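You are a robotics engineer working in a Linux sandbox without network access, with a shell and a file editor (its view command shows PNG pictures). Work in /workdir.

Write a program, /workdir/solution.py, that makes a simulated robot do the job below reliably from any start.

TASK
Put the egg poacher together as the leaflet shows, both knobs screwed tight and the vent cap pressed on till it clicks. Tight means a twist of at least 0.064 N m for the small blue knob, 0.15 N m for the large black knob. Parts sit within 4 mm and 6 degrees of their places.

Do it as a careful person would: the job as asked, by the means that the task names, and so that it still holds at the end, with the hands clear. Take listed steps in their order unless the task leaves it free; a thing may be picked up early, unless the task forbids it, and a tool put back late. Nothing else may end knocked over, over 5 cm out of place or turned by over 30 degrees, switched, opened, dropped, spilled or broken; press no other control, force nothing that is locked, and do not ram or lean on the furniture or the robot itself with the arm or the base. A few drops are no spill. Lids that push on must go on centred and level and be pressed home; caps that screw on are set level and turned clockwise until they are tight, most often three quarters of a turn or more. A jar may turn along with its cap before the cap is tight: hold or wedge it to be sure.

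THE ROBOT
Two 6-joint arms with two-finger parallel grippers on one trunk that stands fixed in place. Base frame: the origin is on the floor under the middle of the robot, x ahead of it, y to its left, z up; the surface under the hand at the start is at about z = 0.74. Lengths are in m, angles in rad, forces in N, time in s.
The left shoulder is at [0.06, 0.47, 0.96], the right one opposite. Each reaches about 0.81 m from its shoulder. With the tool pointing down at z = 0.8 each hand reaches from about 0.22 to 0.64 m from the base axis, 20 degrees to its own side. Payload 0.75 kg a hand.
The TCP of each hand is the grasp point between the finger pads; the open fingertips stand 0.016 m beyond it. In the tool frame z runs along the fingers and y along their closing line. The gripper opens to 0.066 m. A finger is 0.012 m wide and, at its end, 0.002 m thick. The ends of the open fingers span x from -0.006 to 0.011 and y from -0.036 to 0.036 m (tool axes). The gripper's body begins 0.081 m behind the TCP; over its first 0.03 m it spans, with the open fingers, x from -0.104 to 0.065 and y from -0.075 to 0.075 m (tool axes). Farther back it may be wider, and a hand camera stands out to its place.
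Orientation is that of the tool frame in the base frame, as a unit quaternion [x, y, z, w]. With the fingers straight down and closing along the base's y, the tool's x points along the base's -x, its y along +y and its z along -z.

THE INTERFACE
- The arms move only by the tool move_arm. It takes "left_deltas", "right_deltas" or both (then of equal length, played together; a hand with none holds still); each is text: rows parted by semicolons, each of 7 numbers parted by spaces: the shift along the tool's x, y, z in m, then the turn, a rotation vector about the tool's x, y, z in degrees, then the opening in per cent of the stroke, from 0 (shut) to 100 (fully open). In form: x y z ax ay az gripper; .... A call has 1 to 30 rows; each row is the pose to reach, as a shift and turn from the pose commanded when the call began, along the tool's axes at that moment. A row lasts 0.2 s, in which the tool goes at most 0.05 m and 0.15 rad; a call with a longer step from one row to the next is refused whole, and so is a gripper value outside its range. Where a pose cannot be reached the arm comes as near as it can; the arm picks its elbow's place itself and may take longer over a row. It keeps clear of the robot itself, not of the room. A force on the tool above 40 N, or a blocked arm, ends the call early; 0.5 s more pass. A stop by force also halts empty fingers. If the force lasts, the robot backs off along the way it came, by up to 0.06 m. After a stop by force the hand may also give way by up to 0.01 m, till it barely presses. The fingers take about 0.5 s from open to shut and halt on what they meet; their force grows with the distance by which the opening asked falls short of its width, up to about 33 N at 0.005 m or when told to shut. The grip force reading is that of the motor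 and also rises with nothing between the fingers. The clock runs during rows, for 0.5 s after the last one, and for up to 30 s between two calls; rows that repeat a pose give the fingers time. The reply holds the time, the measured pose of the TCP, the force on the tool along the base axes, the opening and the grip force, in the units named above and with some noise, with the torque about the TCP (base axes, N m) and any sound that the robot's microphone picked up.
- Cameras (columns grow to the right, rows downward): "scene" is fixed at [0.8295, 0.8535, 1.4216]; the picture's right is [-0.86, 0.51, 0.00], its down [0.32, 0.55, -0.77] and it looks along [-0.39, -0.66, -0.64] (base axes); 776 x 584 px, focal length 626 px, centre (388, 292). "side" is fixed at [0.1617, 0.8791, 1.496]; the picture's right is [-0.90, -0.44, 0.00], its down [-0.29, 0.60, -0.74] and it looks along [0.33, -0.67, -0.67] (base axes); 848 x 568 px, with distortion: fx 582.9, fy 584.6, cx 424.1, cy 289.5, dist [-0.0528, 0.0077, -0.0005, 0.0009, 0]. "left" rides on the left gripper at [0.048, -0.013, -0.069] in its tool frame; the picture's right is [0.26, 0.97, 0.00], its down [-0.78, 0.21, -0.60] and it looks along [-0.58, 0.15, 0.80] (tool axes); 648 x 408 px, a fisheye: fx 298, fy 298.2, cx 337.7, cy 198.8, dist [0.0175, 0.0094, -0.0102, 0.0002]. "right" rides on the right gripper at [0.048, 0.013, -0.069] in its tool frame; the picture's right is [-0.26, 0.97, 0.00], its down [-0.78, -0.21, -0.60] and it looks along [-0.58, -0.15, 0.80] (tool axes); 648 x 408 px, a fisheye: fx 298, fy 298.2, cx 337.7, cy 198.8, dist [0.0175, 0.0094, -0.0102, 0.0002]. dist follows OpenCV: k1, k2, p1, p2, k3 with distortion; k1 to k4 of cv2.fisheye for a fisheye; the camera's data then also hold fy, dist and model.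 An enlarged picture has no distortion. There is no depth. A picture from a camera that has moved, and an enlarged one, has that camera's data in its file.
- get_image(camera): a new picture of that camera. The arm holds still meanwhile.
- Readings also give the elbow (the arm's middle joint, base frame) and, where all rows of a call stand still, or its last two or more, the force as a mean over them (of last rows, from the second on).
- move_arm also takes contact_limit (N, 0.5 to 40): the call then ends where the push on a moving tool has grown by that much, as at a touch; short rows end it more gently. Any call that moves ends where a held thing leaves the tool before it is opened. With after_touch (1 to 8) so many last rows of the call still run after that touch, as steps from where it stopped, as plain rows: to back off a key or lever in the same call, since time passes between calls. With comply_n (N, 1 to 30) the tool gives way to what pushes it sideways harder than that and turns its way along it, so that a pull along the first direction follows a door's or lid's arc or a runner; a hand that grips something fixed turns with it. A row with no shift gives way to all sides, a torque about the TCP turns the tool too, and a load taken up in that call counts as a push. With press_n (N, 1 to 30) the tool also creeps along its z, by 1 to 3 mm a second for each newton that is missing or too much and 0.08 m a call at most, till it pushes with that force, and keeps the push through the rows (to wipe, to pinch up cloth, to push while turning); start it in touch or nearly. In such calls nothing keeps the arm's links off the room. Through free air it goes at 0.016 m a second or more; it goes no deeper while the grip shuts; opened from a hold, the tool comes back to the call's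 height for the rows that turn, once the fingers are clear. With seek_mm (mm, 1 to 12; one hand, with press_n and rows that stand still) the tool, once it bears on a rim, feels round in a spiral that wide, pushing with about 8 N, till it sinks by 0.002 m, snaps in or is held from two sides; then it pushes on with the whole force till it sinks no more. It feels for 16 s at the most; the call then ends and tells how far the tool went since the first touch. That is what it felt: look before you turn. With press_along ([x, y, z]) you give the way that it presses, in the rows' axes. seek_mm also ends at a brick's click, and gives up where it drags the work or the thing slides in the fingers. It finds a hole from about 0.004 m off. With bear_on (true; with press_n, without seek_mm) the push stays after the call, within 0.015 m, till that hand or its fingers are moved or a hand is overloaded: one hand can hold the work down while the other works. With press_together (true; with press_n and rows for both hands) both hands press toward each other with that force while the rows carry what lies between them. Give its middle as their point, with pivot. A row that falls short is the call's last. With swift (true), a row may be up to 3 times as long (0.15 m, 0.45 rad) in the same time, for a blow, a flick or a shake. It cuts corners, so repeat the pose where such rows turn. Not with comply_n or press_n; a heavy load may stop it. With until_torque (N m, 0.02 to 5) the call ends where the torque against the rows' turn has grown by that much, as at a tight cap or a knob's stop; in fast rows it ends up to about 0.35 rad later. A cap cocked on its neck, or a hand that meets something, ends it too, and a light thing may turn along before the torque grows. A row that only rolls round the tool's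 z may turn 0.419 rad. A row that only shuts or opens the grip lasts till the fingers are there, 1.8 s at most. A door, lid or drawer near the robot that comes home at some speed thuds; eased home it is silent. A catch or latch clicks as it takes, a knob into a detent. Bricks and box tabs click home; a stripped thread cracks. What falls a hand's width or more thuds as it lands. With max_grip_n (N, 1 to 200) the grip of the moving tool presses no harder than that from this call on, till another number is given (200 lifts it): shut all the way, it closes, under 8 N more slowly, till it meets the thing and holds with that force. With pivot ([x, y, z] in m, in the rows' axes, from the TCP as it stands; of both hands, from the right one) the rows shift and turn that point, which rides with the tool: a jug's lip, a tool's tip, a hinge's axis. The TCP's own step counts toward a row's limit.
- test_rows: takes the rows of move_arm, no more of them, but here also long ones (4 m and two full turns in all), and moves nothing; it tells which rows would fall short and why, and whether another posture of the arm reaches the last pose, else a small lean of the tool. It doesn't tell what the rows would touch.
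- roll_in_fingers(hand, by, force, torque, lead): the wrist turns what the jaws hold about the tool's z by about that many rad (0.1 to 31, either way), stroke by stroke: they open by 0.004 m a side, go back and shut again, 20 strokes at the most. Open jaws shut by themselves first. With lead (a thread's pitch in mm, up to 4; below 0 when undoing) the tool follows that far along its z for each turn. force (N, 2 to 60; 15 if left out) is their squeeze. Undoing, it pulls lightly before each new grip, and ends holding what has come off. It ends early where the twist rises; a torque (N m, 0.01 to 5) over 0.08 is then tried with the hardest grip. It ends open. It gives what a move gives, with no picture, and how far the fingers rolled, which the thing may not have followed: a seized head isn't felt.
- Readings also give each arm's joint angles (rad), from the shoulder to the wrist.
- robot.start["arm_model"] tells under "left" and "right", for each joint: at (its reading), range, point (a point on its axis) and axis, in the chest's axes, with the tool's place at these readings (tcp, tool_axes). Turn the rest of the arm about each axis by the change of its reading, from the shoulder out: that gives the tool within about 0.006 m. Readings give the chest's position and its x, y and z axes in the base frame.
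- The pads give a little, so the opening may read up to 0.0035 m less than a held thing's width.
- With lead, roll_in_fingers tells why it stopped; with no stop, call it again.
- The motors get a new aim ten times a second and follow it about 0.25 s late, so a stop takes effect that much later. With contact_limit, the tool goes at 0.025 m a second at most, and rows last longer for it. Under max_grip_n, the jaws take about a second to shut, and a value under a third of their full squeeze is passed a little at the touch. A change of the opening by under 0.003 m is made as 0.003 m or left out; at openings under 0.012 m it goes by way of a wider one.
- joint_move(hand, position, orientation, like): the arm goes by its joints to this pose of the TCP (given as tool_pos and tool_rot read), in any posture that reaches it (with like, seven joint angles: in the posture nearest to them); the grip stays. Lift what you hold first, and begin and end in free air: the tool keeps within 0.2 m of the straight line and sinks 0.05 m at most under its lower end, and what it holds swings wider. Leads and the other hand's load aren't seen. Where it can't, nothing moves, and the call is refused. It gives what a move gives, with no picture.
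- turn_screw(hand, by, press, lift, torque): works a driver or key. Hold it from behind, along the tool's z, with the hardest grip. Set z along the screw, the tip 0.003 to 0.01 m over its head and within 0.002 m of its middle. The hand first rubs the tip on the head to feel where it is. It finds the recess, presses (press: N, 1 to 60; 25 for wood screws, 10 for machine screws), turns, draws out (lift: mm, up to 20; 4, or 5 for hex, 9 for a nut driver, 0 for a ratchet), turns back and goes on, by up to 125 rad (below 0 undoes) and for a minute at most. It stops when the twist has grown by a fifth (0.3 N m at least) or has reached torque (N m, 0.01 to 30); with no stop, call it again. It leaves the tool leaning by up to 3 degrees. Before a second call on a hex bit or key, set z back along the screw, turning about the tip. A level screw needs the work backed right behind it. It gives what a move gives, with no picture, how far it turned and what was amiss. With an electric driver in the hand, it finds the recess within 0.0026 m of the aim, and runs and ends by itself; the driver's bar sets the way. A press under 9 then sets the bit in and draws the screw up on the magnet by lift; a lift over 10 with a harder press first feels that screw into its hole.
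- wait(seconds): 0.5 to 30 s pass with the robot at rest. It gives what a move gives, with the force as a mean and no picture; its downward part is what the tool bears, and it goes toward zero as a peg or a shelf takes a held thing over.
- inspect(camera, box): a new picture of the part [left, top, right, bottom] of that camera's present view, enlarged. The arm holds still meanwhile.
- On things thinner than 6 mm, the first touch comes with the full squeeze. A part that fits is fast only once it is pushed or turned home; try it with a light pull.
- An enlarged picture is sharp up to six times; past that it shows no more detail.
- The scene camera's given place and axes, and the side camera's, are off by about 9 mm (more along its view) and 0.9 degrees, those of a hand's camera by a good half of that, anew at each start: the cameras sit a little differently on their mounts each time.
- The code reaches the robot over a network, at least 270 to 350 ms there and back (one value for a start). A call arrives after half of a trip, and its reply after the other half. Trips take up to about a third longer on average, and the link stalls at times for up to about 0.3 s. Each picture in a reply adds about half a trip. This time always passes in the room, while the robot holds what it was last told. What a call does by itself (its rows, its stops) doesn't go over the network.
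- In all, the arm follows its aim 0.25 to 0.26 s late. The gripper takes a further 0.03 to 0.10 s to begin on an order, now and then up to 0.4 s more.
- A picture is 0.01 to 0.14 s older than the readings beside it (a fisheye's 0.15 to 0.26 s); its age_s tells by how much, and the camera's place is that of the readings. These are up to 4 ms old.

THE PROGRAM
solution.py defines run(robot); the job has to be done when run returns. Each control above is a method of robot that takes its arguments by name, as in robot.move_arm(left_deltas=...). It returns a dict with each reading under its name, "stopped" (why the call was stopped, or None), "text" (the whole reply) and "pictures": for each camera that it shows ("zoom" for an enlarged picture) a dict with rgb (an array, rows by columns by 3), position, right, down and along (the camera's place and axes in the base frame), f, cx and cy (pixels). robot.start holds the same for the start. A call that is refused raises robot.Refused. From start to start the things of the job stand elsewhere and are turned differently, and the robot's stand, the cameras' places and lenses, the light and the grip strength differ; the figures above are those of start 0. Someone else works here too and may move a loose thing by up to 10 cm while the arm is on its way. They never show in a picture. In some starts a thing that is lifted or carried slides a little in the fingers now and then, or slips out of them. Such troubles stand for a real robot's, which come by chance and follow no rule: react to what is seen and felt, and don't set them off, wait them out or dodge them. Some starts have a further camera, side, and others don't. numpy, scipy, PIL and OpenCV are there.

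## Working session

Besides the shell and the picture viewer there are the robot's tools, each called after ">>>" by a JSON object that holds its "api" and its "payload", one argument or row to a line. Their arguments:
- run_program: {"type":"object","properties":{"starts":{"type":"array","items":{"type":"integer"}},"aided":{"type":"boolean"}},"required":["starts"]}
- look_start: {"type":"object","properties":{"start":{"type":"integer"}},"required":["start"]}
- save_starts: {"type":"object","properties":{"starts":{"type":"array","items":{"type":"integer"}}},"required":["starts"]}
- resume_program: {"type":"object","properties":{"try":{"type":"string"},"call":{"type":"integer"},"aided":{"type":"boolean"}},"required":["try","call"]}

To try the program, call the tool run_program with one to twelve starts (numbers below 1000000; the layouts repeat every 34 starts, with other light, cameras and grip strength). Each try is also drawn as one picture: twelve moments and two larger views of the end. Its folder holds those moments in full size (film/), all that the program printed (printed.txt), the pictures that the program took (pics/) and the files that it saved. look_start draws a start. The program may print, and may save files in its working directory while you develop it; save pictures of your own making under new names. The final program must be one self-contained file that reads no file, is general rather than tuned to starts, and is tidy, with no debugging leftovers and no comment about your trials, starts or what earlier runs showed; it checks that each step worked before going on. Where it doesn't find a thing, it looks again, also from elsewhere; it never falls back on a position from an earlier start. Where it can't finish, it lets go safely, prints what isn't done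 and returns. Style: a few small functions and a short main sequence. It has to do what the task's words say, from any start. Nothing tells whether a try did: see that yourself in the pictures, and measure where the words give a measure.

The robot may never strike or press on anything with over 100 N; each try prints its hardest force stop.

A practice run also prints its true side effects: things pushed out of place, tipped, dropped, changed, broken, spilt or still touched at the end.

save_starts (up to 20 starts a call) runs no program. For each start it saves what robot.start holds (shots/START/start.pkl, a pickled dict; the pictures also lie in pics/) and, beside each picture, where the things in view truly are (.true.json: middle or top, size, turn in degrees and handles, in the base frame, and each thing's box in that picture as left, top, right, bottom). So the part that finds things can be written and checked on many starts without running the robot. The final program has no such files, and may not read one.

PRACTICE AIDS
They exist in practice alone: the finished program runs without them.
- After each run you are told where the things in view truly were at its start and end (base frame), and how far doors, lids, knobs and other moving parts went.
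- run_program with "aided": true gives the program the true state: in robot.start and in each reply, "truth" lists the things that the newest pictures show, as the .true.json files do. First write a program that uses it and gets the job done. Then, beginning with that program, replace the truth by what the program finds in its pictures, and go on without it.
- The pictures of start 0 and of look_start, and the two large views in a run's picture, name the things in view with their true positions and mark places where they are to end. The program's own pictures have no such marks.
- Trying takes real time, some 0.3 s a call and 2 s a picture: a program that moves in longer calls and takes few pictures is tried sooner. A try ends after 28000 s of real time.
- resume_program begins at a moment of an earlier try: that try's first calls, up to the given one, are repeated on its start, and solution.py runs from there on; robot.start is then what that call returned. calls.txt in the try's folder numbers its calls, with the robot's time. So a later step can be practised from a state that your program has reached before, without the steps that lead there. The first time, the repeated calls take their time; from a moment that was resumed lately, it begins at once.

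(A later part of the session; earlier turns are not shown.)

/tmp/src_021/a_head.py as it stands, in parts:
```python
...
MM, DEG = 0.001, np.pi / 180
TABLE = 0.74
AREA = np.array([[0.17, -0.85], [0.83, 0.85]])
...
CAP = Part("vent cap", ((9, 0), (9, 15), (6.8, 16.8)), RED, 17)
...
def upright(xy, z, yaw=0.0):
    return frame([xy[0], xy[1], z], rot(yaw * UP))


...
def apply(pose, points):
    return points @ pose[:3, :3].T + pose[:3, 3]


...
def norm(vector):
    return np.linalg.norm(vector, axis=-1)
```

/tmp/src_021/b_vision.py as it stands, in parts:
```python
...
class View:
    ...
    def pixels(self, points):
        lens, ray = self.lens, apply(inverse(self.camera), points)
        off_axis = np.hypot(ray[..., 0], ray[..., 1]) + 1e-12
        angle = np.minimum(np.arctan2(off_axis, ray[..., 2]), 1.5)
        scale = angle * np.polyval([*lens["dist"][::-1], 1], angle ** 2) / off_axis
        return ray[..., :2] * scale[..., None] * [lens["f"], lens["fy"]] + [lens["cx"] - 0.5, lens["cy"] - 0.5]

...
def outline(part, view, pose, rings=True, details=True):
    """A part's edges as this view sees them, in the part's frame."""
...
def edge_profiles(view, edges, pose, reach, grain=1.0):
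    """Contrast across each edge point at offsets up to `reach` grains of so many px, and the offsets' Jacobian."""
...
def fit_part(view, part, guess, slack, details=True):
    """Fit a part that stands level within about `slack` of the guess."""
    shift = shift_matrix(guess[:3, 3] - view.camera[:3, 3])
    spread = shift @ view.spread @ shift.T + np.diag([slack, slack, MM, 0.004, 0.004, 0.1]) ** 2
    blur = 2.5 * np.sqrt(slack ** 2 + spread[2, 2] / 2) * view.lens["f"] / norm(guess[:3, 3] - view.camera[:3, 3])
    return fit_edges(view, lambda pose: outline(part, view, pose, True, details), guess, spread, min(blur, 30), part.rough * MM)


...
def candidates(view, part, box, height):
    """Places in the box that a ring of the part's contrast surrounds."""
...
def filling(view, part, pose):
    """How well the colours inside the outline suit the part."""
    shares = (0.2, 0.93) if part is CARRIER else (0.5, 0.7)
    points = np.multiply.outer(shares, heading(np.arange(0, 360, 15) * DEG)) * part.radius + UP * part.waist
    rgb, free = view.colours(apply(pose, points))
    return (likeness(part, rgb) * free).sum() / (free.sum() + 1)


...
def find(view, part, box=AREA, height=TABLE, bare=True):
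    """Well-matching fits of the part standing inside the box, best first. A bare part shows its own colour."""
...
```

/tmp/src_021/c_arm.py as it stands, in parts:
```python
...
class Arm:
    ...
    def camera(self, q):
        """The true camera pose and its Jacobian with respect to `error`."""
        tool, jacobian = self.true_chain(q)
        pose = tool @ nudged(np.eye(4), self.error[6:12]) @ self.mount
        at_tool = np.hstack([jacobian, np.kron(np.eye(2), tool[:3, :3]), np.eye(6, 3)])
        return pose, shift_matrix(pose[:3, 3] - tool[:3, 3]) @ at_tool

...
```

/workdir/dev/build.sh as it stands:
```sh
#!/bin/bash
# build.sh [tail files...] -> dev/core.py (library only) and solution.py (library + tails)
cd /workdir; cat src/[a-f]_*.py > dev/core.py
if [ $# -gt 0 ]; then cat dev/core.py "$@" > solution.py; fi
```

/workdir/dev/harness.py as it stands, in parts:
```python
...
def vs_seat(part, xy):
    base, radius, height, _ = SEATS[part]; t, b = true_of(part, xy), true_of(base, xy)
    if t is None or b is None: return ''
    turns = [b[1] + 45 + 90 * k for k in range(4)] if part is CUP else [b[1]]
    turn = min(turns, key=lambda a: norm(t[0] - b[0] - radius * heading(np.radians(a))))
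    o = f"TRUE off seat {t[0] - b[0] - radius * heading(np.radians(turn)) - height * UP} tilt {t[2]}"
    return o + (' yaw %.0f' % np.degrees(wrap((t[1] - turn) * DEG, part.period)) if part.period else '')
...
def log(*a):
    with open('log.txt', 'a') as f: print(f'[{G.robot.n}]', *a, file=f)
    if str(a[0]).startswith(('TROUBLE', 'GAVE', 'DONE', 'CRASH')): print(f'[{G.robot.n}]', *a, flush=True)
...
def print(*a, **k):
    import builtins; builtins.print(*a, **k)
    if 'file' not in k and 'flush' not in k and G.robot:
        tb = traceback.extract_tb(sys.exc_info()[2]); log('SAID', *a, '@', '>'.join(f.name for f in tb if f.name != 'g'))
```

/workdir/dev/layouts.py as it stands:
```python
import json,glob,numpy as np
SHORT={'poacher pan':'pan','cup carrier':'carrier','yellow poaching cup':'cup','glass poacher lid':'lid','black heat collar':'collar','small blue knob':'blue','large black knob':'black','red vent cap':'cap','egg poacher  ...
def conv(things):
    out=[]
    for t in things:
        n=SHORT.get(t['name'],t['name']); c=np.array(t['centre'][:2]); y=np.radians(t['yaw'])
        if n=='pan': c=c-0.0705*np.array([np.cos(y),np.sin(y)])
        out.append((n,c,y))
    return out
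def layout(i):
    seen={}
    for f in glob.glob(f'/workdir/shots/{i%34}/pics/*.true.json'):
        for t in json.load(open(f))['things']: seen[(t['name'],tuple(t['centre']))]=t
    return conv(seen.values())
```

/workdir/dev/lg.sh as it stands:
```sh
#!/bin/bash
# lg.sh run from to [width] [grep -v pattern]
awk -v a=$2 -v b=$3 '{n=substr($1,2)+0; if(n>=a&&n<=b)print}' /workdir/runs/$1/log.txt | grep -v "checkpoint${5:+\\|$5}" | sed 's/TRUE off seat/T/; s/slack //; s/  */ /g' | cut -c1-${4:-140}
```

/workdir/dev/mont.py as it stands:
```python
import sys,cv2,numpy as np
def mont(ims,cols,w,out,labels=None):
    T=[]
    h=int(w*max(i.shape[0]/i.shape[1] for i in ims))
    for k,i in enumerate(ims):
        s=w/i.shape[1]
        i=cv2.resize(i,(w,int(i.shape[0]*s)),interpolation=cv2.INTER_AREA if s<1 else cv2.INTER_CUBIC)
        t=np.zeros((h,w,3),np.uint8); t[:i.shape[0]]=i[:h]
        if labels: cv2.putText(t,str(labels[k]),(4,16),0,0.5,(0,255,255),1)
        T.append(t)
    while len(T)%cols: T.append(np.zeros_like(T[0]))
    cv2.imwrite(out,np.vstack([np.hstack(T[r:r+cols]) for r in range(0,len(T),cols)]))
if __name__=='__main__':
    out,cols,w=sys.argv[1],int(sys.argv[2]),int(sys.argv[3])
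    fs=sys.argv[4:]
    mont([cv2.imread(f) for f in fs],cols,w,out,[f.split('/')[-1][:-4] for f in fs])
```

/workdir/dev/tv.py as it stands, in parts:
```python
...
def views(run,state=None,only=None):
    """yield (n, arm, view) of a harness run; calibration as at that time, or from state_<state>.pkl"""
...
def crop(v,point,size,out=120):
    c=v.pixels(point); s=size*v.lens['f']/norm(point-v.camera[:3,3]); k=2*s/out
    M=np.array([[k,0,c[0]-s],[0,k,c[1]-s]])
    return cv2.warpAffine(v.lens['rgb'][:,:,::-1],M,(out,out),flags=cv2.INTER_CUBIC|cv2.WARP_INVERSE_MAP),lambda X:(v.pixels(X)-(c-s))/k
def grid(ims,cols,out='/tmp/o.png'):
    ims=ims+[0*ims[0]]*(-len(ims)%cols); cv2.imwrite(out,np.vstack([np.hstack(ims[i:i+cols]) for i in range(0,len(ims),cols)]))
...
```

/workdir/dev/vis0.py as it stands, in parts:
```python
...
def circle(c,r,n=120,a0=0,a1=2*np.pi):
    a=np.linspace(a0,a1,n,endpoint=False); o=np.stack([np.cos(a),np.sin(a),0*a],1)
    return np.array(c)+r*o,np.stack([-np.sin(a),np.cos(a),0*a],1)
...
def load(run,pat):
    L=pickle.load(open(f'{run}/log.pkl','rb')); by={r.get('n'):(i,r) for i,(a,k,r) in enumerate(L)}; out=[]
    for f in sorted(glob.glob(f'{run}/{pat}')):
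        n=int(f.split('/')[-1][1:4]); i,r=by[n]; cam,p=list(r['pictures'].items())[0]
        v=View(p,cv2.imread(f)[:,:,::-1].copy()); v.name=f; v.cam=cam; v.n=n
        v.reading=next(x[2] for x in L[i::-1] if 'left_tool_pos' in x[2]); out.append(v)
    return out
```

```bash
cd /workdir; export OMP_NUM_THREADS=1; cat > /tmp/cy.sh <<'E'
python3 /tmp/cy.py "$@" | awk '{k=$3" "$4" "$5" "$6" "$7" "$8" "$9" "$10" "$11; for(i=1;i<=NF;i++) if($i=="lid") k=k" "$(i+1); if(k!=p)print; p=k}' | sed 's/ t\[0, 0, 0, 0\]//; s/move_arm//; s/get_image/img/; s/\.0//g' | cut -c1-130
E
for x in "164 340 580" "150 344 664" "154 326 564"; do set -- $x; echo == $1; bash /tmp/cy.sh 021_start$1 $2 $3;  bash dev/lg.sh 021_start$1 $2 $3 110 | grep "stir\|DOWN\|SKEW\|turned -\|turned [0-9]* {}\|INSTALLED\|TIGHT\|descended"; done
```

```text
== 164
340 img pan -26 car 5 cups [-6, 1, 0, 0] z[1, 1, 1, 1] lid -107 t0 z-56 xy[ 133.4 -296.9]
356  pan -26 car 5 cups [-6, 1, 0, 0] z[1, 1, 1, 1] lid -108 t0 z-56 xy[ 133.4 -295.9]
359  pan -26 car 5 cups [-6, 1, 0, 0] z[1, 1, 1, 1] lid 1 t0 z39 xy[ 2.4 -0.9]
360  pan -26 car 5 cups [-6, 1, 0, 0] z[1, 1, 1, 1] lid 2 t0 z29 xy[ 0.4 -2.9]
362  pan -26 car 5 cups [-6, 1, 0, 0] z[1, 1, 1, 1] lid 1 t1 z20 xy[0.4 1.1]
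363  pan -26 car 5 cups [-6, 1, 0, 0] z[1, 1, 1, 1] lid 2 t0 z15 xy[-0.6 -0.9]
364  pan -26 car 5 cups [-6, 1, 0, 0] z[1, 1, 1, 1] lid 1 t0 z16 xy[-0.6 -1.9]
374  pan -28 car 5 cups [-4, 0, 12, 1] z[0, 0, 0, 0] lid 17 t0 z0 xy[1.2 0.9]
377  pan -29 car 6 cups [-7, 2, 17, 6] z[0, 0, 0, 0] lid 19 t0 z0 xy[ 1.7 -0.2]
449  pan -29 car 7 cups [-8, 2, 17, 5] z[0, 0, 0, 0] lid 19 t0 z0 xy[ 0.7 -1.2]
493  pan -29 car 7 cups [-8, 2, 17, 6] z[1, 0, 0, 0] lid 19 t0 z0 xy[-0.3 -2.2]
494  pan -29 car 7 cups [-7, 2, 17, 6] z[1, 0, 0, 0] lid 20 t0 z0 xy[-0.3 -2.2]
512  pan -28 car 6 cups [-7, 2, 17, 6] z[0, 0, 0, 0] lid 19 t0 z0 xy[ 0.2 -1.1]
514  pan -28 car 6 cups [-7, 2, 17, 6] z[0, 0, 0, 0] lid 4 t1 z5 xy[1.2 1.9]
[340] INSTALLED cup T [ 0.2 -0.2 1.2] tilt 0 yaw 0 t 702
[372] descended bel [-0. -0.2 -1.4] T [ 0.4 -0.9 0. ] tilt 0 yaw 1 F [-3. -5. 0.] op 13.5
[374] stir 0.004 bel [ 1.6 2.4 -1.3] T [1.2 0.9 0. ] tilt 0 yaw 17 F [-0. 0. 4.] op 13.5
[375] DOWN bel [ 1.4 2. -1.3] T [ 1.2 -0.1 0. ] tilt 0 yaw 17 F [-0. -0. 6.] op 13.5
[380] INSTALLED lid T [ 1.7 -0.2 0. ] tilt 0 yaw 19 t 778
[405] descended bel [0.3 0.4 0.7] T [0. 0. 0.] tilt 0 F [-4. -8. 5.] op 48.1
[405] DOWN bel [0.3 0.4 0.7] T [0. 0. 0.] tilt 0 F [-4. -8. 5.] op 48.1
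[410] INSTALLED collar T [0. 1. 0.] tilt 0 t 832
[435] descended bel [-0.7 -0.1 3.9] T [0. 0. 6.5] tilt 0 F [-4. -5. 1.] op 34.4
[437] stir 0.0035 bel [0.9 2. 3.7] T [1. 0. 6.5] tilt 0 F [3. 6. 8.] op 34.4
[445] INSTALLED black knob T [0. 0. 5.5] tilt 0 t 909
[504] TIGHT q6 -150 lag 12 Tz 0.00 Fz -5 op 60.2 knob 112 base -9 pan -29 z 0.5 hand [-2.8 -1. 76.5]
[508] SKEW believed 15.7 true 20 pan err [-4.8 -6.3 0. ] yaw 5 votes 0.54 3.15
[514] turned 16 {} free q6 -136 lag 20 Tz -0.01 Fz -6 op 34.4 knob 97 base -24 pan -28 z -0.5 hand [-3.3 -0.6 
[527] SKEW believed 1.7 true 4 pan err [-3.7 -2.4 0. ] yaw 3 votes 0.54 3.15
[554] descended bel [ 0.2 -0.5 -0.9] T [-0.2 -0.2 0. ] tilt 0 F [ 2. 3. 10.] op 17.1
[556] stir 0.0035 bel [ 0.7 1.2 -1. ] T [ 0.8 -0.2 0. ] tilt 0 F [ 5. 8. 12.] op 17.1
[557] DOWN bel [ 0.7 1.1 -0.9] T [ 0.8 -0.2 0. ] tilt 0 F [0. 0. 9.] op 17.1
[562] INSTALLED vent cap T [ 0.8 -0.2 0. ] tilt 0 t 1200
== 150
344 img pan -32 car -3 cups [0, 0, 0, 0] z[1, 1, 1, 1] lid -78 t0 z-56 xy[ 269.8 -376.4]
363  pan -32 car -3 cups [0, 0, 0, 0] z[1, 1, 1, 1] lid 0 t0 z32 xy[-0.2 -0.4]
374  pan -31 car -5 cups [4, -8, -7, 6] t[3, 0, 0, 0] z[2, 1, 0, 0] lid -2 t0 z0 xy[ 1.4 -0.3]
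375  pan -33 car -4 cups [4, -8, -7, 6] z[0, 0, 0, 0] lid 9 t0 z0 xy[0.1 1.6]
436  pan -34 car -4 cups [4, -8, -7, 6] z[0, 1, 0, 0] lid 11 t0 z1 xy[ 0.4 -1.4]
437  pan -34 car -4 cups [4, -8, -7, 6] z[0, 0, 0, 0] lid 12 t0 z0 xy[-0.6 -1.4]
439  pan -33 car -5 cups [5, -7, -6, 7] z[0, 0, 0, 0] lid 11 t0 z0 xy[0.1 0.6]
454  pan -33 car -5 cups [5, -7, -6, 7] z[0, 0, 0, 0] lid 10 t0 z0 xy[0.1 0.6]
476  pan -33 car -5 cups [5, -8, -7, 7] z[0, 0, 0, 0] lid 10 t0 z0 xy[0.1 1.6]
484  pan -34 car -4 cups [5, -8, -6, 7] z[0, 0, 0, 0] lid 11 t0 z1 xy[0.4 0.6]
490  pan -34 car -4 cups [4, -8, -7, 6] z[0, 0, 0, 0] lid 11 t0 z0 xy[0.4 0.6]
500  pan -34 car -4 cups [4, -8, -7, 6] z[0, 0, 0, 0] lid 14 t0 z0 xy[0.4 0.6]
501  pan -34 car -4 cups [4, -8, -7, 6] z[0, 0, 0, 0] lid 15 t0 z0 xy[0.4 0.6]
523  pan -34 car -4 cups [4, -8, -7, 6] z[0, 0, 0, 0] lid 1 t0 z5 xy[1.4 0.6]
529  pan -34 car -4 cups [4, -8, -7, 6] z[0, 0, 0, 0] lid 2 t0 z0 xy[ 0.4 -0.4]
530  pan -34 car -4 cups [4, -8, -7, 6] z[0, 0, 0, 0] lid 3 t0 z0 xy[ 0.4 -0.4]
640  pan -34 car -4 cups [4, -8, -7, 5] z[0, 0, 0, 0] lid 1 t0 z0 xy[0.4 1.6]
[344] INSTALLED cup T [ 1.1 -0.3 1.2] tilt 0 yaw 0 t 697
[373] descended bel [-0.3 -0.4 -0.3] T [-0.2 -0.4 0. ] tilt 0 yaw 0 F [-2. -4. 2.] op 13.3
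[375] stir 0.004 bel [ 0.9 2.3 -1.7] T [0.1 1.6 0. ] tilt 0 yaw 9 F [1. 2. 4.] op 13.3
[376] DOWN bel [ 0.6 2. -1.7] T [0.1 0.6 0. ] tilt 0 yaw 9 F [-4. -8. 3.] op 13.3
[381] INSTALLED lid T [-0.9 0.6 0. ] tilt 0 yaw 9 t 767
[410] descended bel [0.4 0.2 0.4] T [-1. 0. 0.] tilt 0 F [-3. -6. 5.] op 47.3
[410] DOWN bel [0.4 0.2 0.4] T [-1. 0. 0.] tilt 0 F [-3. -6. 5.] op 47.3
[415] INSTALLED collar T [-1. 0. 0.] tilt 0 t 824
[437] descended bel [0.8 1.2 4.2] T [0. 0. 6.5] tilt 0 F [2. 3. 6.] op 34.2
[439] stir 0.0035 bel [0.3 1. 4.1] T [0. 0. 6.5] tilt 0 F [-4. -7. 5.] op 34.2
[447] INSTALLED black knob T [0. 0. 5.5] tilt 0 t 896
[511] TIGHT q6 -155 lag 8 Tz 0.00 Fz -4 op 60.1 knob -177 base -19 pan -34 z 0.5 hand [-0.2 -0. 80.2]
[515] SKEW believed 14.1 true 15 pan err [ 1.6 -2.8 0. ] yaw 1 votes 0.58 2.87
[523] turned 14 {} free q6 -141 lag 8 Tz 0.03 Fz -7 op 34.2 knob 169 base -33 pan -34 z -0.5 hand [-0.9 -1.9 3
[536] SKEW believed 1.6 true 3 pan err [ 1.7 -3.4 0. ] yaw 1 votes 0.59 3.11
[635] descended bel [ 1.3 -0.9 6.3] T [ 1. -3.2 7. ] tilt 2 F [-3. 7. 6.] op 16.5
[637] stir 0.0035 bel [ 0.4 -0.1 5.8] T [ 1. -3.2 6. ] tilt 1 F [-3. 6. 6.] op 16.5
[640] stir 0.005 bel [-0.4 1.2 -0.7] T [ 0. -0.5 0. ] tilt 2 F [-2. 4. 2.] op 16.5
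[641] DOWN bel [ 0.2 0.3 -0.7] T [ 1. -0.5 0. ] tilt 2 F [-2. 3. 6.] op 16.5
[646] INSTALLED vent cap T [-1. 0.5 0. ] tilt 0 t 1337
== 154
326 img pan -29 car -1 cups [1, 0, 1, 0] z[1, 1, 0, 1] lid -100 t0 z-56 xy[ 234.7 -300.2]
343  pan -29 car -1 cups [1, 0, 1, 0] z[1, 1, 0, 1] lid -1 t1 z32 xy[ 3.7 -1.2]
357  pan -31 car 0 cups [1, 0, 1, 0] z[0, 0, 0, 0] lid 6 t0 z0 xy[-0.6 -0.3]
358  pan -26 car 1 cups [-13, 2, -1, -8] z[0, 0, 0, 0] lid -45 t0 z0 xy[ 0.4 -0.9]
421  pan -26 car 1 cups [-13, 2, -1, -8] z[0, 0, 0, 0] lid -46 t0 z0 xy[0.4 0.1]
442  pan -26 car 0 cups [-12, 3, 0, -7] z[0, 0, 0, 0] lid -46 t0 z1 xy[-0.6 -0.9]
460  pan -26 car 1 cups [-13, 2, -1, -7] z[0, 0, 0, 0] lid -46 t0 z0 xy[-0.6 -0.9]
482  pan -26 car 1 cups [-13, 2, -1, -7] z[0, 0, 0, 0] lid -45 t0 z0 xy[0.4 0.1]
484  pan -26 car 1 cups [-13, 2, -1, -7] z[0, 0, 0, 0] lid -46 t0 z0 xy[0.4 0.1]
496  pan -25 car 0 cups [-13, 3, -1, -7] z[0, 0, 0, 0] lid -47 t0 z0 xy[-0.1 -0.8]
498  pan -25 car 0 cups [-10, 3, -1, -7] z[0, 0, 0, 0] lid -1 t0 z5 xy[-0.1 -0.8]
499  pan -25 car 0 cups [-11, 3, 0, -7] z[0, 0, 0, 0] lid -1 t0 z1 xy[-0.1 -1.8]
500  pan -25 car 0 cups [-12, 3, 0, -7] z[0, 0, 0, 0] lid -1 t0 z0 xy[-0.1 -1.8]
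504  pan -25 car 0 cups [-12, 3, 0, -7] z[0, 0, 0, 0] lid 0 t0 z0 xy[-1.1 -1.8]
537  pan -25 car 0 cups [-12, 3, 0, -7] z[0, 0, 0, 0] lid -1 t0 z0 xy[ 0.9 -0.8]
[326] INSTALLED cup T [0.5 2.1 1.2] tilt 0 yaw 0 t 658
[356] descended bel [0.4 2.3 2.1] T [1.7 1.8 0. ] tilt 0 yaw -1 F [ 5. 10. -4.] op 13.6
[358] stir 0.004 bel [ 0.6 -0.1 -0.3] T [ 0.4 -0.9 0. ] tilt 0 yaw -45 F [1. 2. 5.] op 13.6
[359] DOWN bel [ 0.4 -0. -0.3] T [ 0.4 -0.9 0. ] tilt 0 yaw -45 F [ -5. -12. 0.] op 13.6
[364] INSTALLED lid T [-0.6 -0.9 0. ] tilt 0 yaw -45 t 726
[391] descended bel [0.3 0.8 1.4] T [0. 0. 1.] tilt 0 F [ 4. 8. -1.] op 48.4
[391] DOWN bel [0.3 0.8 1.4] T [0. 0. 1.] tilt 0 F [ 4. 8. -1.] op 48.4
[396] INSTALLED collar T [0. 0. 0.] tilt 0 t 780
[419] descended bel [-0.1 -0.6 4.8] T [0. 0. 6.5] tilt 0 F [ -5. -12. 3.] op 34.2
[421] stir 0.0035 bel [1. 0.8 4.6] T [0. 0. 6.5] tilt 0 F [-2. -3. 6.] op 34.2
[429] INSTALLED black knob T [0. 0. 5.5] tilt 0 t 849
[487] TIGHT q6 -64 lag 6 Tz 0.00 Fz -3 op 60.2 knob -20 base -72 pan -26 z 0.5 hand [ 1.4 -2.2 87.8]
[491] SKEW believed -45.7 true -46 pan err [ 2.6 -0.2 0. ] yaw 0 votes 0.95 3.54
[498] turned -46 {} free q6 70 lag 1 Tz -0.01 Fz -8 op 34.2 knob 25 base -26 pan -25 z 0.5 hand [ 2.2 -1.6 30.
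[511] SKEW believed -0.1 true 0 pan err [ 1. -2.1 0. ] yaw 1 votes 0.83 3.06
[533] descended bel [ 1.6 3.1 14.1] T [ 3.2 2.7 15. ] tilt 1 F [ 7. 11. 1.] op 17.0
[537] stir 0.0035 bel [-1.1 -1.2 2. ] T [-0.3 -1.5 3. ] tilt 1 F [-6. -9. -0.] op 17.0
[539] DOWN bel [-0.7 -0.5 -0.8] T [-0.3 -0.5 0. ] tilt 0 F [1. 0. 3.] op 17.0
[544] INSTALLED vent cap T [-0.3 -0.5 0. ] tilt 0 t 1118
```

```bash
cd /workdir; for d in runs/01[6-9]* runs/02*; do [ -f $d/log.txt ] && awk -v d=${d#runs/} '/OFFERED lid/{on=1} on&&/OFFERED|descended|stir|INSTALLED/{print d, $0} /INSTALLED lid|SAID/{on=0}' $d/log.txt; done | sed 's/TRUE off seat/T/; s/  */ /g; s/_start/:/; s/believed/bel/; s/ F \[.*//; s/ t [0-9]*$//' | cut -c1-120
```

```text
019:0 [65] OFFERED lid bel [ 0.2 -0.7 8. ] T [ 1.3 0.6 10. ] tilt 2 yaw 3
019:0 [67] descended bel [1.4 1.1 1.2] T [1.3 1.6 3. ] tilt 2 yaw 3
019:0 [69] stir 0.004 bel [ 1.2 2. -1.9] T [ 0. -0.4 0. ] tilt 0 yaw -23
019:0 [75] INSTALLED lid T [ 2. -0.4 0. ] tilt 0 yaw -22
019:10 [93] OFFERED lid bel [0.4 0.3 8.9] T [ 0. -1.5 12. ] tilt 1 yaw 3
019:10 [95] descended bel [ 0.1 -0.9 1.6] T [-1. -2.5 4. ] tilt 1 yaw 3
019:10 [99] stir 0.004 bel [-0.9 -1.4 -2.5] T [-0.3 -0.4 0. ] tilt 0 yaw -1
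019:10 [105] INSTALLED lid T [ 1.7 -0.4 0. ] tilt 0 yaw 0
019:13 [63] OFFERED lid bel [0.9 1.9 8.9] T [ 3.1 0.8 11. ] tilt 1 yaw 32
019:13 [65] descended bel [-1. -1.7 1.5] T [ 1.1 -1.2 3. ] tilt 1 yaw 32
019:13 [67] stir 0.004 bel [-2.5 -5.8 -1.2] T [0.4 0.7 0. ] tilt 0 yaw 95
019:13 [73] INSTALLED lid T [1.1 2.8 0. ] tilt 0 yaw 91
019:2 [84] OFFERED lid bel [ 0.3 -0.3 10. ] T [-1.3 -1.2 11. ] tilt 1 yaw 1
019:2 [87] descended bel [ 0.4 -0.8 -0.7] T [-1.3 -2.2 1. ] tilt 0 yaw 1
019:2 [89] stir 0.004 bel [-0.7 -3.3 -1.3] T [-0.8 -1.1 0. ] tilt 0 yaw 1
019:2 [95] INSTALLED lid T [0.8 1. 0. ] tilt 0 yaw -9
019:21 [103] OFFERED lid bel [-0.7 -0.5 9.1] T [ 0. -1.4 12. ] tilt 0 yaw 1
019:21 [104] descended bel [1.7 4.2 9.8] T [ 2. 2.6 12. ] tilt 1 yaw 2
019:21 [107] stir 0.004 bel [4.1 4.9 0.5] T [2. 1.6 3. ] tilt 2 yaw 1
019:21 [113] INSTALLED lid T [2. 2.6 3. ] tilt 2 yaw 1
019:32 [68] OFFERED lid bel [0.5 0. 9.9] T [ 0.9 1.2 11. ] tilt 1 yaw 28
019:32 [71] descended bel [-0.7 -0.8 -1. ] T [-0.1 0.2 0. ] tilt 0 yaw 27
019:32 [73] stir 0.004 bel [-0.5 -1.8 -1.6] T [0.9 0.2 0. ] tilt 0 yaw 27
020:105 [450] OFFERED lid bel [ 0.1 0.4 10.5] T [ 1.4 -1.3 9. ] tilt 1 yaw 1
020:105 [454] descended bel [0.7 1.4 2.5] T [ 1.4 -0.3 0. ] tilt 0 yaw 1
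020:105 [456] stir 0.004 bel [1.4 2.3 2.3] T [2.1 1.8 0. ] tilt 0 yaw 0
020:105 [459] stir 0.006 bel [0.9 0.6 2. ] T [ 0.1 -0.2 0. ] tilt 0 yaw 0
020:105 [465] INSTALLED lid T [ 2.1 -1.2 0. ] tilt 0 yaw 0
020:109 [418] OFFERED lid bel [ 0.3 0.5 12.5] T [ 0.8 -0.4 14. ] tilt 1 yaw -1
020:109 [422] descended bel [ 0. 0.4 -1. ] T [ 1. -0.4 0. ] tilt 0 yaw 5
020:109 [424] stir 0.004 bel [-0.1 0.4 -1.2] T [ 0.8 -0.4 0. ] tilt 0 yaw -1
020:109 [430] INSTALLED lid T [ 0.8 -1.4 0. ] tilt 0 yaw -1
020:111 [333] OFFERED lid bel [-0.5 -1.5 9.4] T [-1.1 -0.8 11. ] tilt 0 yaw 0
020:111 [336] descended bel [0.9 2.1 0.8] T [0.9 2.2 2. ] tilt 1 yaw -1
020:111 [339] stir 0.004 bel [ 0.9 0. -1.2] T [0.9 1.2 0. ] tilt 0 yaw -1
020:111 [345] INSTALLED lid T [0.9 1.2 0. ] tilt 0 yaw -1
020:114 [433] OFFERED lid bel [-0.2 -0.7 9.7] T [-1. -0.4 10. ] tilt 0 yaw 0
020:114 [436] descended bel [-0.5 -0.3 -0.1] T [-1. -0.4 0. ] tilt 0 yaw 1
020:114 [438] stir 0.004 bel [ 1.2 1.9 -0.9] T [0. 1.6 0. ] tilt 0 yaw 0
020:114 [444] INSTALLED lid T [0. 1.6 0. ] tilt 0 yaw 0
020:119 [472] OFFERED lid bel [ 0.7 -0.2 10. ] T [-0.1 -0.8 11. ] tilt 1 yaw 0
020:119 [475] descended bel [1.5 1.2 2.7] T [0.9 0.2 4. ] tilt 2 yaw 0
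020:119 [478] stir 0.004 bel [ 0.5 -0.5 -0.9] T [ 0.9 -0.8 0. ] tilt 0 yaw 0
020:119 [484] INSTALLED lid T [0.9 0.2 0. ] tilt 0 yaw 0
020:128 [500] OFFERED lid bel [ 0.8 -0.4 9.2] T [-1.2 0.6 11. ] tilt 1 yaw 2
020:128 [503] descended bel [ 0.6 -0.3 -1.3] T [-1.2 -0.4 1. ] tilt 0 yaw 2
020:128 [505] stir 0.004 bel [ 0.7 -0.1 -2.9] T [0.1 0.8 0. ] tilt 0 yaw -8
020:128 [546] OFFERED lid bel [-0.8 0.9 9.9] T [ 2.7 -2.2 14. ] tilt 1 yaw 2
020:128 [549] descended bel [-0.2 -0.9 -0.9] T [ 1.7 -2.2 3. ] tilt 2 yaw 1
020:128 [552] stir 0.004 bel [-1.6 1.4 -4. ] T [ 0.7 -0.2 0. ] tilt 0 yaw 2
020:128 [558] INSTALLED lid T [-2.3 -0.2 0. ] tilt 0 yaw 2
020:129 [467] OFFERED lid bel [ 0.2 1.6 11.4] T [-1.1 2.2 13. ] tilt 1 yaw 0
020:129 [471] descended bel [-0.3 -0.9 -1.9] T [-1.1 0.2 0. ] tilt 0 yaw 1
020:129 [473] stir 0.004 bel [-0.5 -0.7 -1.6] T [ 0.4 -0.7 0. ] tilt 0 yaw 3
020:129 [479] INSTALLED lid T [-0.6 1.1 0. ] tilt 0 yaw -22
020:132 [428] OFFERED lid bel [-0.2 -1.1 11. ] T [ 0.1 -1.4 11. ] tilt 0 yaw -2
020:132 [432] descended bel [1.5 1.9 4.2] T [1.1 1.6 4. ] tilt 2 yaw -2
020:132 [435] stir 0.004 bel [1.7 1.4 0.8] T [1.1 0.6 0. ] tilt 0 yaw 1
020:132 [438] stir 0.006 bel [1.2 0.3 0.7] T [ 0.1 -1.4 0. ] tilt 0 yaw 0
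020:132 [444] INSTALLED lid T [-1.9 -1.4 0. ] tilt 0 yaw 1
020:133 [385] OFFERED lid bel [-0.9 -0.4 10.4] T [-0.3 -1.2 12. ] tilt 1 yaw -1
020:133 [389] descended bel [-0. 0.4 -0.5] T [ 0.7 -0.2 0. ] tilt 0 yaw -1
020:133 [391] stir 0.004 bel [-0.3 -0.2 -0.8] T [ 0.1 -2.2 0. ] tilt 0 yaw 1
020:133 [397] INSTALLED lid T [-0.9 -2.2 0. ] tilt 0 yaw 1
021:140 [634] OFFERED lid bel [-0.1 -0.6 10.7] T [-0.8 -0.1 12. ] tilt 0 yaw 0
021:140 [702] OFFERED lid bel [-0.4 0.8 10. ] T [ 0.7 -1.2 15. ] tilt 1 yaw 1
021:140 [705] descended bel [ 1.1 -1.3 0.7] T [ 1.7 -3.2 6. ] tilt 1 yaw 1
021:140 [709] stir 0.004 bel [-0.6 0.6 -5. ] T [0.2 0.9 0. ] tilt 0 yaw -1
021:140 [715] INSTALLED lid T [0.2 0.9 0. ] tilt 0 yaw -1
021:144 [398] OFFERED lid bel [-0.1 0.6 10. ] T [-1.9 0.6 11. ] tilt 1 yaw 0
021:144 [401] descended bel [0.2 0.4 0. ] T [-0.9 0.6 1. ] tilt 0 yaw 0
021:144 [403] stir 0.004 bel [ 2.2 -1.3 2.1] T [ 0.8 -2. 3. ] tilt 2 yaw -34
021:144 [406] stir 0.006 bel [ 0.4 -1.3 -0.5] T [ 0.4 -0.9 0. ] tilt 0 yaw -36
021:144 [412] INSTALLED lid T [2.4 0.1 0. ] tilt 0 yaw -36
021:150 [370] OFFERED lid bel [-0.4 -1.7 9.2] T [-0.2 -1.4 10. ] tilt 0 yaw 0
021:150 [373] descended bel [-0.3 -0.4 -0.3] T [-0.2 -0.4 0. ] tilt 0 yaw 0
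021:150 [375] stir 0.004 bel [ 0.9 2.3 -1.7] T [0.1 1.6 0. ] tilt 0 yaw 9
021:150 [381] INSTALLED lid T [-0.9 0.6 0. ] tilt 0 yaw 9
021:154 [353] OFFERED lid bel [-0.3 -1.1 8.8] T [ 0.7 -1.2 7. ] tilt 0 yaw -1
021:154 [356] descended bel [0.4 2.3 2.1] T [1.7 1.8 0. ] tilt 0 yaw -1
021:154 [358] stir 0.004 bel [ 0.6 -0.1 -0.3] T [ 0.4 -0.9 0. ] tilt 0 yaw -45
021:154 [364] INSTALLED lid T [-0.6 -0.9 0. ] tilt 0 yaw -45
021:160 [512] OFFERED lid bel [-0.4 0.4 8.7] T [ 0.7 -0.2 12. ] tilt 1 yaw 0
021:160 [515] descended bel [-1.1 -0.3 -0.6] T [-0.3 -0.2 2. ] tilt 1 yaw 0
021:160 [518] stir 0.004 bel [-0.4 0.8 -2.6] T [-0.3 -0.2 0. ] tilt 0 yaw 0
021:160 [524] INSTALLED lid T [0.1 0.8 0. ] tilt 0 yaw 3
021:161 [433] OFFERED lid bel [ 0.6 0.5 11. ] T [-1. 2.2 11. ] tilt 2 yaw -1
021:161 [437] descended bel [ 0.6 -0.8 -0.7] T [-0.3 -1. 0. ] tilt 0 yaw 3
021:161 [439] stir 0.004 bel [ 0.7 -0.1 -3.2] T [1. 0.2 0. ] tilt 0 yaw -9
021:161 [445] INSTALLED lid T [1. 0.2 0. ] tilt 0 yaw -9
021:164 [368] OFFERED lid bel [-0.6 -0.5 10.9] T [ 0.4 -0.9 13. ] tilt 0 yaw 1
021:164 [372] descended bel [-0. -0.2 -1.4] T [ 0.4 -0.9 0. ] tilt 0 yaw 1
021:164 [374] stir 0.004 bel [ 1.6 2.4 -1.3] T [1.2 0.9 0. ] tilt 0 yaw 17
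021:164 [380] INSTALLED lid T [ 1.7 -0.2 0. ] tilt 0 yaw 19
021:165 [420] OFFERED lid bel [0.9 1.7 8.5] T [ 0.8 1.6 10. ] tilt 4 yaw 0
021:165 [423] descended bel [1.8 0.4 3. ] T [ 1.8 -0.4 4. ] tilt 2 yaw -2
021:165 [426] stir 0.004 bel [-0.3 -1.9 -2.2] T [0.1 0.8 0. ] tilt 0 yaw -10
021:165 [432] INSTALLED lid T [-1.9 -0.2 0. ] tilt 0 yaw -10
```

```bash
cd /workdir; bash dev/lg.sh 021_start161 470 522 170
```

```text
[474] descended bel [0.1 0.3 0.5] T [-1. 0. 0.] tilt 0 F [ -6. -14. 4.] op 48.8
[474] DOWN bel [0.1 0.3 0.5] T [-1. 0. 0.] tilt 0 F [ -6. -14. 4.] op 48.8
[475] bear 2 bel [0.1 0.4 0.5] T [-1. 0. 0.] tilt 0 F [ -5. -11. 1.] op 48.8
[476] released bel [ 3.3 -1.2 0.9] T [0. 0. 0.] tilt 0 F [ -4. -11. 3.] op 65.6
[479] sight r collar 3 True m 0.83 s 1.00 err [-7.5 -1.2 -0.6] 
[479] sight r lid 3 True m 0.74 s 0.58 err [-8. -2.1 -0.9] yaw 0 votes 0.67
[479] INSTALLED collar T [0. 0. 0.] tilt 0 t 913
[481] sight r black knob 30 True m 0.56 s 1.00 err [-5.8 -1.4 -0.2] 
[483] sight r black knob 5 True m 0.61 s 1.00 err [-5.7 -1.5 -0.1] 
[485] sight r black knob 2 True m 0.58 s 1.00 err [-5.7 -1.7 -0.1] 
[492] load r black knob open 34.3 m 0.57/0.60/0.64/0.67 s 0.75 change [ 1.1 -0.3 0.8 -0. 3.4 0.1] err [-5.8 -1.4 -0.6]
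[492] PICKED right black knob lean 1
[495] load r black knob open 34.3 m 0.24/0.24/0.24/0.17 s 0.77 change [0. 0. 0. 0. 0. 0.] err [-8.1 -2. -0.4] TILT 2
[495] sight r lid 3 True m 0.28 s 0.57 err [-8.5 -2.6 -0.7] yaw 0 votes 1.06
[495] sight r collar 2 True m 0.71 s 0.69 err [-8.5 -2.5 -0.7] 
[500] load r black knob open 34.3 m 0.40/0.41/0.40/0.42 s 0.75 change [-0.1 0. 0.2 -0. -0. -0. ] err [-8.2 -2.8 -0.9] TILT 3
[500] sight r lid 3 True m 0.28 s 0.49 err [-9.2 -2.2 0.2] yaw 1 votes 1.76
[500] sight r collar 2 True m 0.71 s 0.60 err [-8.5 -2.7 -0.7] 
[503] OFFERED black knob believed [ 0. -0.4 11.3] T [-2. -2. 12.5] tilt 3
[505] descended bel [-0.3 1.7 7.3] T [-3. -1. 8.5] tilt 3 F [ 3. 7. 15.] op 34.3
[506] bear 4 bel [-0.3 1.7 7.3] T [-3. -1. 8.5] tilt 3 F [ -6. -11. 7.] op 34.3
[507] stir 0.0035 bel [-0.3 0.2 7.3] T [-2. 0. 8.5] tilt 3 F [-2. -6. 8.] op 34.3
[508] bear 4 bel [-0.4 0.3 7.2] T [-2. 0. 8.5] tilt 3 F [-2. -3. 8.] op 34.3
[509] bear 10 bel [-0.2 0.5 7.1] T [-2. 0. 8.5] tilt 3 F [ 1. 2. 17.] op 34.3
[510] turned 323 {'until_torque': 0.1} free q6 163 lag 12 Tz 0.06 Fz 18 op 34.3 knob -68 base -27 pan -18 z 8.5 hand [-6.3 -0.2 28.6]
[511] bear 2 bel [-0.5 3.5 7. ] T [-2. 3. 8.5] tilt 2 F [-4. -7. 7.] op 34.3
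[512] load r black knob open 34.3 m 0.35/0.35/0.36/0.18 s 0.75 change [-0.1 0.1 0. -0. -0. -0. ] err [-7.9 -2.1 -1. ] TILT 2
[512] sight r lid 3 True m 0.37 s 0.41 err [-7.8 -2. -1.2] yaw 1 votes 1.92
[512] sight r collar 2 True m 0.73 s 0.50 err [-7.8 -2.3 -0.5] 
[512] CAUGHT [-1.6 4.1] bel [-0.9 2.5 7.3] T [-2. 3. 8.5] tilt 2 F [-4. -7. 7.] op 34.3
[513] bear 2 bel [-0.5 3.6 7. ] T [-2. 3. 8.5] tilt 2 F [ 4. 9. 13.] op 34.3
[514] released bel [-1.3 2. 2.1] T [-118. 156. -100.5] tilt 114 F [3. 5. 5.] op 60.3
[515] INSTALLED black knob T [-117. 147. -106.5] tilt 90 t 991
[517] sight r lid 3 True m 0.55 s 0.47 err [-9.3 -1.2 1. ] yaw 1 votes 0.06
[517] sight r collar 2 True m 0.70 s 0.60 err [-8.5 -1.3 0. ] 
[521] SAID Trying again, as the black knob is not in the hand. @ persist>fasten>screw_tight>turn_knob>close_on>check_grip
```

```bash
cd /workdir; bash dev/lg.sh 021_start140 875 900 220; grep -n "vent cap" runs/021_start140/log.txt | head -5; python3 - <<'E'
import sys; sys.path.insert(0,'/workdir/dev')
from tv import *
from layouts import SHORT as LONG
L=pickle.load(open('/workdir/runs/021_start140/log.pkl','rb'))
last=None
for name,k,rep in L:
    for t in rep.get('truth') or []:
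        if LONG.get(t['name'])=='cap':
            s=(t['centre'],t['tilt'])
            if s!=last: print(rep.get('n'),s)
            last=s
E
```

```text
[879] sight r lid 6 True m 0.51 s 0.70 err [-3.1 3.1 -1.8] yaw 1 votes 0.97
[879] sight r collar 2 True m 0.50 s 0.60 err [-1.7 2.7 -0.5] 
[879] sight r lid 3 True m 0.50 s 0.70 err [-3. 3.1 -1.7] yaw 1 votes 1.89
[879] sight r collar 2 True m 0.49 s 0.60 err [-1.7 2.7 -0.5] 
[881] sight r lid 6 True m 0.60 s 0.72 err [-2.9 3.1 -2.1] yaw 1 votes 2.66
[881] sight r collar 2 True m 0.49 s 0.65 err [-1.5 2.7 -0.4] 
[881] sight r lid 3 True m 0.60 s 0.72 err [-2.9 3.1 -2.1] yaw 0 votes 3.42
[881] sight r collar 2 True m 0.48 s 0.65 err [-1.5 2.7 -0.4] 
[881] SKEW believed -2.7 true -1 pan err [-0.7 1.5 0. ] yaw 2 votes 0.50 3.42
[881] FASTENED cup [ 0.3 -1.3 0.2] tilt 0 yaw 0 ; lid [ 2.2 -0.1 0. ] tilt 0 yaw -1 ; cup [1.3 0.3 0.2] tilt 0 yaw 3 ; collar [-1. 0. 0.] tilt 0 ; cup [-1.3 -0.3 0.2] tilt 0 yaw 1 ; cup [-0.3 1.3 0.2] tilt 0 yaw 2 ; carr
[881] SAID Trying again, as no grip reaches the vent cap. @ persist>install>fetch>set_aside>pick
[889] POSTURE vent cap True tilt 90 head 179 middle [211.5 592.8 749.1] TRUE [(array([ 626., -599., 748.]), 0)]
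[889] SAID Trying again, as no grip reaches the vent cap. @ persist>recover>set_aside>pick
[893] ! left hand out of reach, approached as far as the arm can: row 12 (row 12: the arm would meet the robot's body; short by 0.004 m and 0.0 rad)
[896] POSTURE vent cap True tilt 90 head -90 middle [240.9 591.3 749.3] TRUE [(array([ 626., -599., 748.]), 0)]
[896] SAID Trying again, as no grip reaches the vent cap. @ persist>recover>set_aside>pick
12:[29]    vent cap err [-443.2 1183.8    4.3]
414:[881] SAID Trying again, as no grip reaches the vent cap. @ persist>install>fetch>set_aside>pick
415:[889] POSTURE vent cap True tilt 90 head 179 middle [211.5 592.8 749.1] TRUE [(array([ 626., -599.,  748.]), 0)]
416:[889] SAID Trying again, as no grip reaches the vent cap. @ persist>recover>set_aside>pick
418:[896] POSTURE vent cap True tilt 90 head -90 middle [240.9 591.3 749.3] TRUE [(array([ 626., -599.,  748.]), 0)]
None ([0.626, -0.599, 0.748], 0)
```

```bash
cd /workdir; export OMP_NUM_THREADS=1; bash dev/build.sh; cat > /tmp/a.py <<'E'
import sys; sys.path.insert(0,'/workdir/dev')
from tv import *
ims=[]
for n,a,v in views('/workdir/runs/021_start140','survey',range(30)):
    fs=find(v,CAP)
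    t=np.array([.626,-.599,.748]); u=v.pixels(t)
    inside=0<u[0]<648 and 0<u[1]<408
    print(n,a.name,[( (f.xy*1000).round(),round(f.match,2),round(f.quality,2),round(filling(v,CAP,f.pose),2)) for f in fs], 'true at px',u.round() if inside else None, 'd %.2f'%norm(t-v.camera[:3,3]), candidates(v,CAP,AREA,TABLE)*1000 if inside else '')
    for f in fs: ims.append(crop(v,f.pose[:3,3],0.06,200)[0])
    if inside: ims.append(crop(v,t,0.06,200)[0])
grid(ims,6)
E
python3 /tmp/a.py
```

```text
2 left [(array([181., 588.]), np.float64(0.26), np.float64(0.04), np.float64(0.55))] true at px None d 1.04 
4 left [(array([183., 585.]), np.float64(0.56), np.float64(0.07), np.float64(0.32))] true at px [  1. 209.] d 0.84 [[181.3 578.7]
 [235.3 581. ]
 [269.  578.7]]
6 left [] true at px [ 25. 252.] d 0.84 [[831.5 180.5]
 [498.5 578.7]
 [426.5 578.7]]
8 left [] true at px [202. 405.] d 0.98 [[820.3 144.5]
 [788.8 -67. ]
 [732.5 581. ]]
10 left [] true at px None d 0.94 
12 left [] true at px None d 0.99 
14 left [] true at px None d 1.13 
17 right [(array([ 629., -597.]), np.float64(0.29), np.float64(0.04), np.float64(0.98))] true at px [248. 330.] d 0.53 [[ 633.5 -598. ]
 [ 620.  -589. ]
 [ 482.8 -535. ]]
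19 right [] true at px [165. 356.] d 0.72 []
21 right [(array([ 626., -593.]), np.float64(0.37), np.float64(0.06), np.float64(0.98))] true at px [ 65. 223.] d 0.60 [[ 624.5 -586.8]
 [ 485.  -546.3]
 [ 786.5   -6.3]]
23 right [] true at px None d 0.46 
25 right [] true at px [210. 278.] d 0.48 [[ 635.8 -512.5]
 [ 775.3    7.2]]
27 right [] true at px [519. 253.] d 0.46 [[ 482.8 -546.3]
 [ 462.5 -526. ]]
29 right [] true at px [316. 217.] d 0.38 [[ 626.8 -593.5]]
```

View /tmp/o.png

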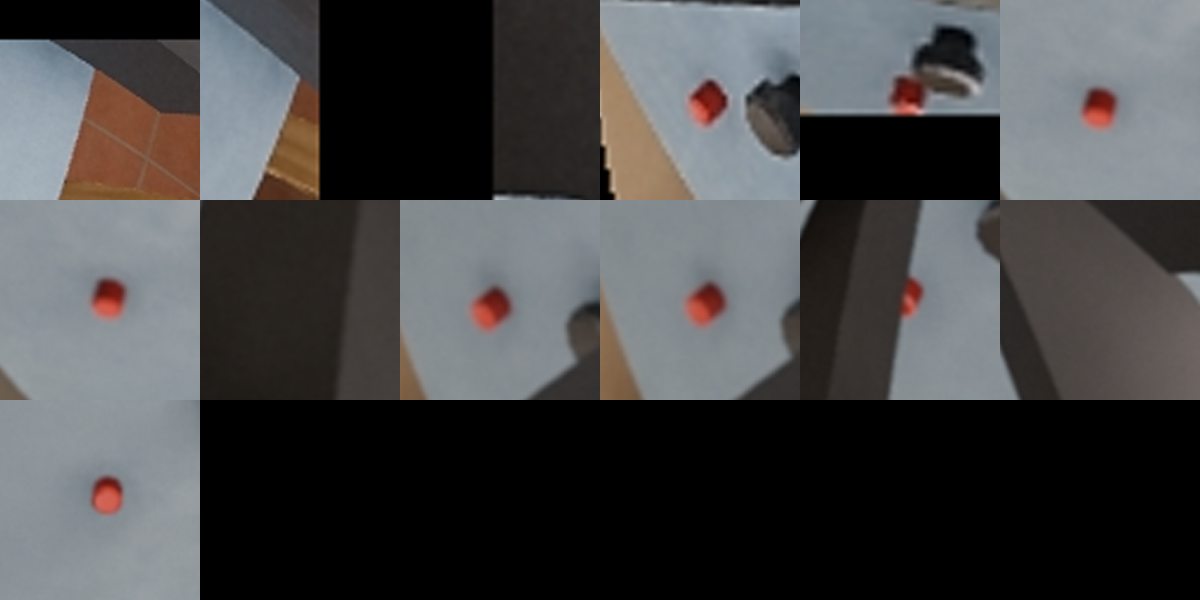

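```bash
cd /workdir; export OMP_NUM_THREADS=1; cat > /tmp/a.py <<'E'
import sys; sys.path.insert(0,'/workdir/dev')
from tv import *
ims=[]
for n,a,v in views('/workdir/runs/021_start140','survey',[17,21,29]):
    t=np.array([.626,-.599,.748])
    for xy in candidates(v,CAP,AREA,TABLE)[:1]:
        f=fit_part(v,CAP,upright(xy,TABLE),4*MM)
        im,px=crop(v,t,0.025,400)
        E=outline(CAP,v,f.pose)
        for u in px(apply(f.pose,E[0])): cv2.circle(im,(int(u[0]),int(u[1])),1,(255,0,0),-1)
        c,j,s=edge_profiles(v,E,f.pose,3)
        print(n,f.pose[:3,3]*1000,f.match,f.shown,v.white); print(np.c_[(c[:,1:-1].argmax(1)+1)/2-3,c.max(1)*10].T)
        ims.append(im)
grid(ims,3)
E
python3 /tmp/a.py
```

```text
Traceback (most recent call last):
  File "/tmp/a.py", line 12, in <module>
    print(n,f.pose[:3,3]*1000,f.match,f.shown,v.white); print(np.c_[(c[:,1:-1].argmax(1)+1)/2-3,c.max(1)*10].T)
                                              ^^^^^^^
AttributeError: 'View' object has no attribute 'white'. Did you mean: 'hide'?
```

View /tmp/o.png

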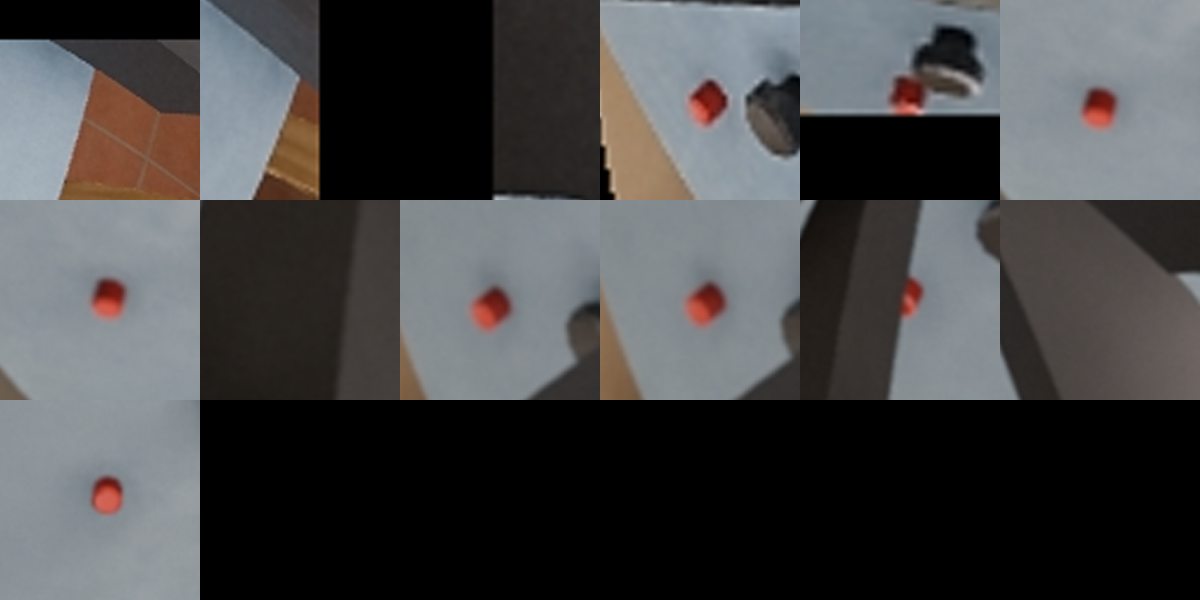

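```bash
cd /workdir; export OMP_NUM_THREADS=1; sed -i 's/,v.white)/,a.white)/' /tmp/a.py; python3 /tmp/a.py
```

```text
17 [ 629.  -596.7  738.2] 0.2882286036609066 1.0 [153. 163. 169.]
[[-1.  -1.  -1.  -1.  -1.  -0.5 -0.5  0.   0.  -0.5 -0.5 -0.5  0.  -0.5  0.   0.   0.   0.   0.   0.   0.   0.   0.  -0.5 -0.5 -1.  -1.5 -2.  -2.  -2.  -1.5 -1.5 -1.5 -1.5 -1.5 -1.5 -1.5 -1.  -1.
  -1.  -1.  -1.  -1.  -1.  -1.  -1.  -1.  -1. ]
 [ 4.7  4.7  4.6  4.6  4.5  4.4  4.2  4.   3.5  3.5  3.4  3.3  3.2  3.2  3.2  3.2  3.2  3.1  3.1  3.   2.9  2.7  2.6  2.5  2.4  2.4  2.5  2.6  2.8  2.9  2.9  4.1  4.3  4.4  4.4  4.4  4.4  4.4  4.5
   4.5  4.7  4.7  4.7  4.7  4.8  4.8  4.8  4.7]]
21 [ 626.3 -593.   741.5] 0.3687086083931428 1.0 [153. 163. 169.]
[[ 0.  -0.5 -0.5  0.  -0.5 -1.  -1.  -1.  -1.  -1.  -1.  -1.  -1.  -1.  -1.  -1.  -1.  -1.  -1.5 -1.5 -1.5 -1.5 -2.  -2.  -2.  -2.  -2.  -1.5 -1.  -1.  -1.  -0.5 -0.5  0.   0.   0.   0.   0.   0.
   0.   0.   0.   0.   0.   0.   0.   0.   0. ]
 [ 4.3  4.3  4.4  4.2  2.9  3.1  3.1  3.1  3.1  3.1  3.   3.   3.   3.   3.   3.   2.9  2.8  2.7  2.6  2.6  2.5  2.6  2.7  2.8  2.8  2.7  2.3  4.1  4.   3.9  3.7  3.7  3.8  3.9  4.4  4.5  4.5  4.6
   4.7  4.7  4.7  4.7  4.8  4.7  4.5  4.4  4.3]]
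29 [ 626.7 -592.9  739.8] 0.17482523009829312 1.0 [153. 163. 169.]
[[-1.  -1.  -1.  -1.5 -1.5 -1.5 -1.5 -2.  -2.  -2.5 -2.5 -2.5 -2.5 -2.  -2.  -1.5 -1.5 -1.5 -1.5 -1.5 -1.5 -1.5 -1.  -1.  -1.  -1.  -1.  -1.  -0.5 -0.5  0.   0.   0.   0.   0.   0.   0.   0.  -0.5
   0.  -0.5 -0.5 -0.5 -1.  -1.  -1.  -1.  -1. ]
 [ 4.5  4.5  4.5  4.6  4.6  4.6  4.7  4.1  4.1  4.   3.9  3.7  3.6  3.4  3.3  3.2  3.2  3.2  3.1  3.1  3.1  3.   3.   3.1  3.1  3.2  3.3  3.5  3.6  3.8  4.4  4.5  4.4  4.4  4.4  4.4  4.5  4.5  4.5
   4.5  4.5  4.6  4.5  4.5  4.5  4.5  4.5  4.5]]
```

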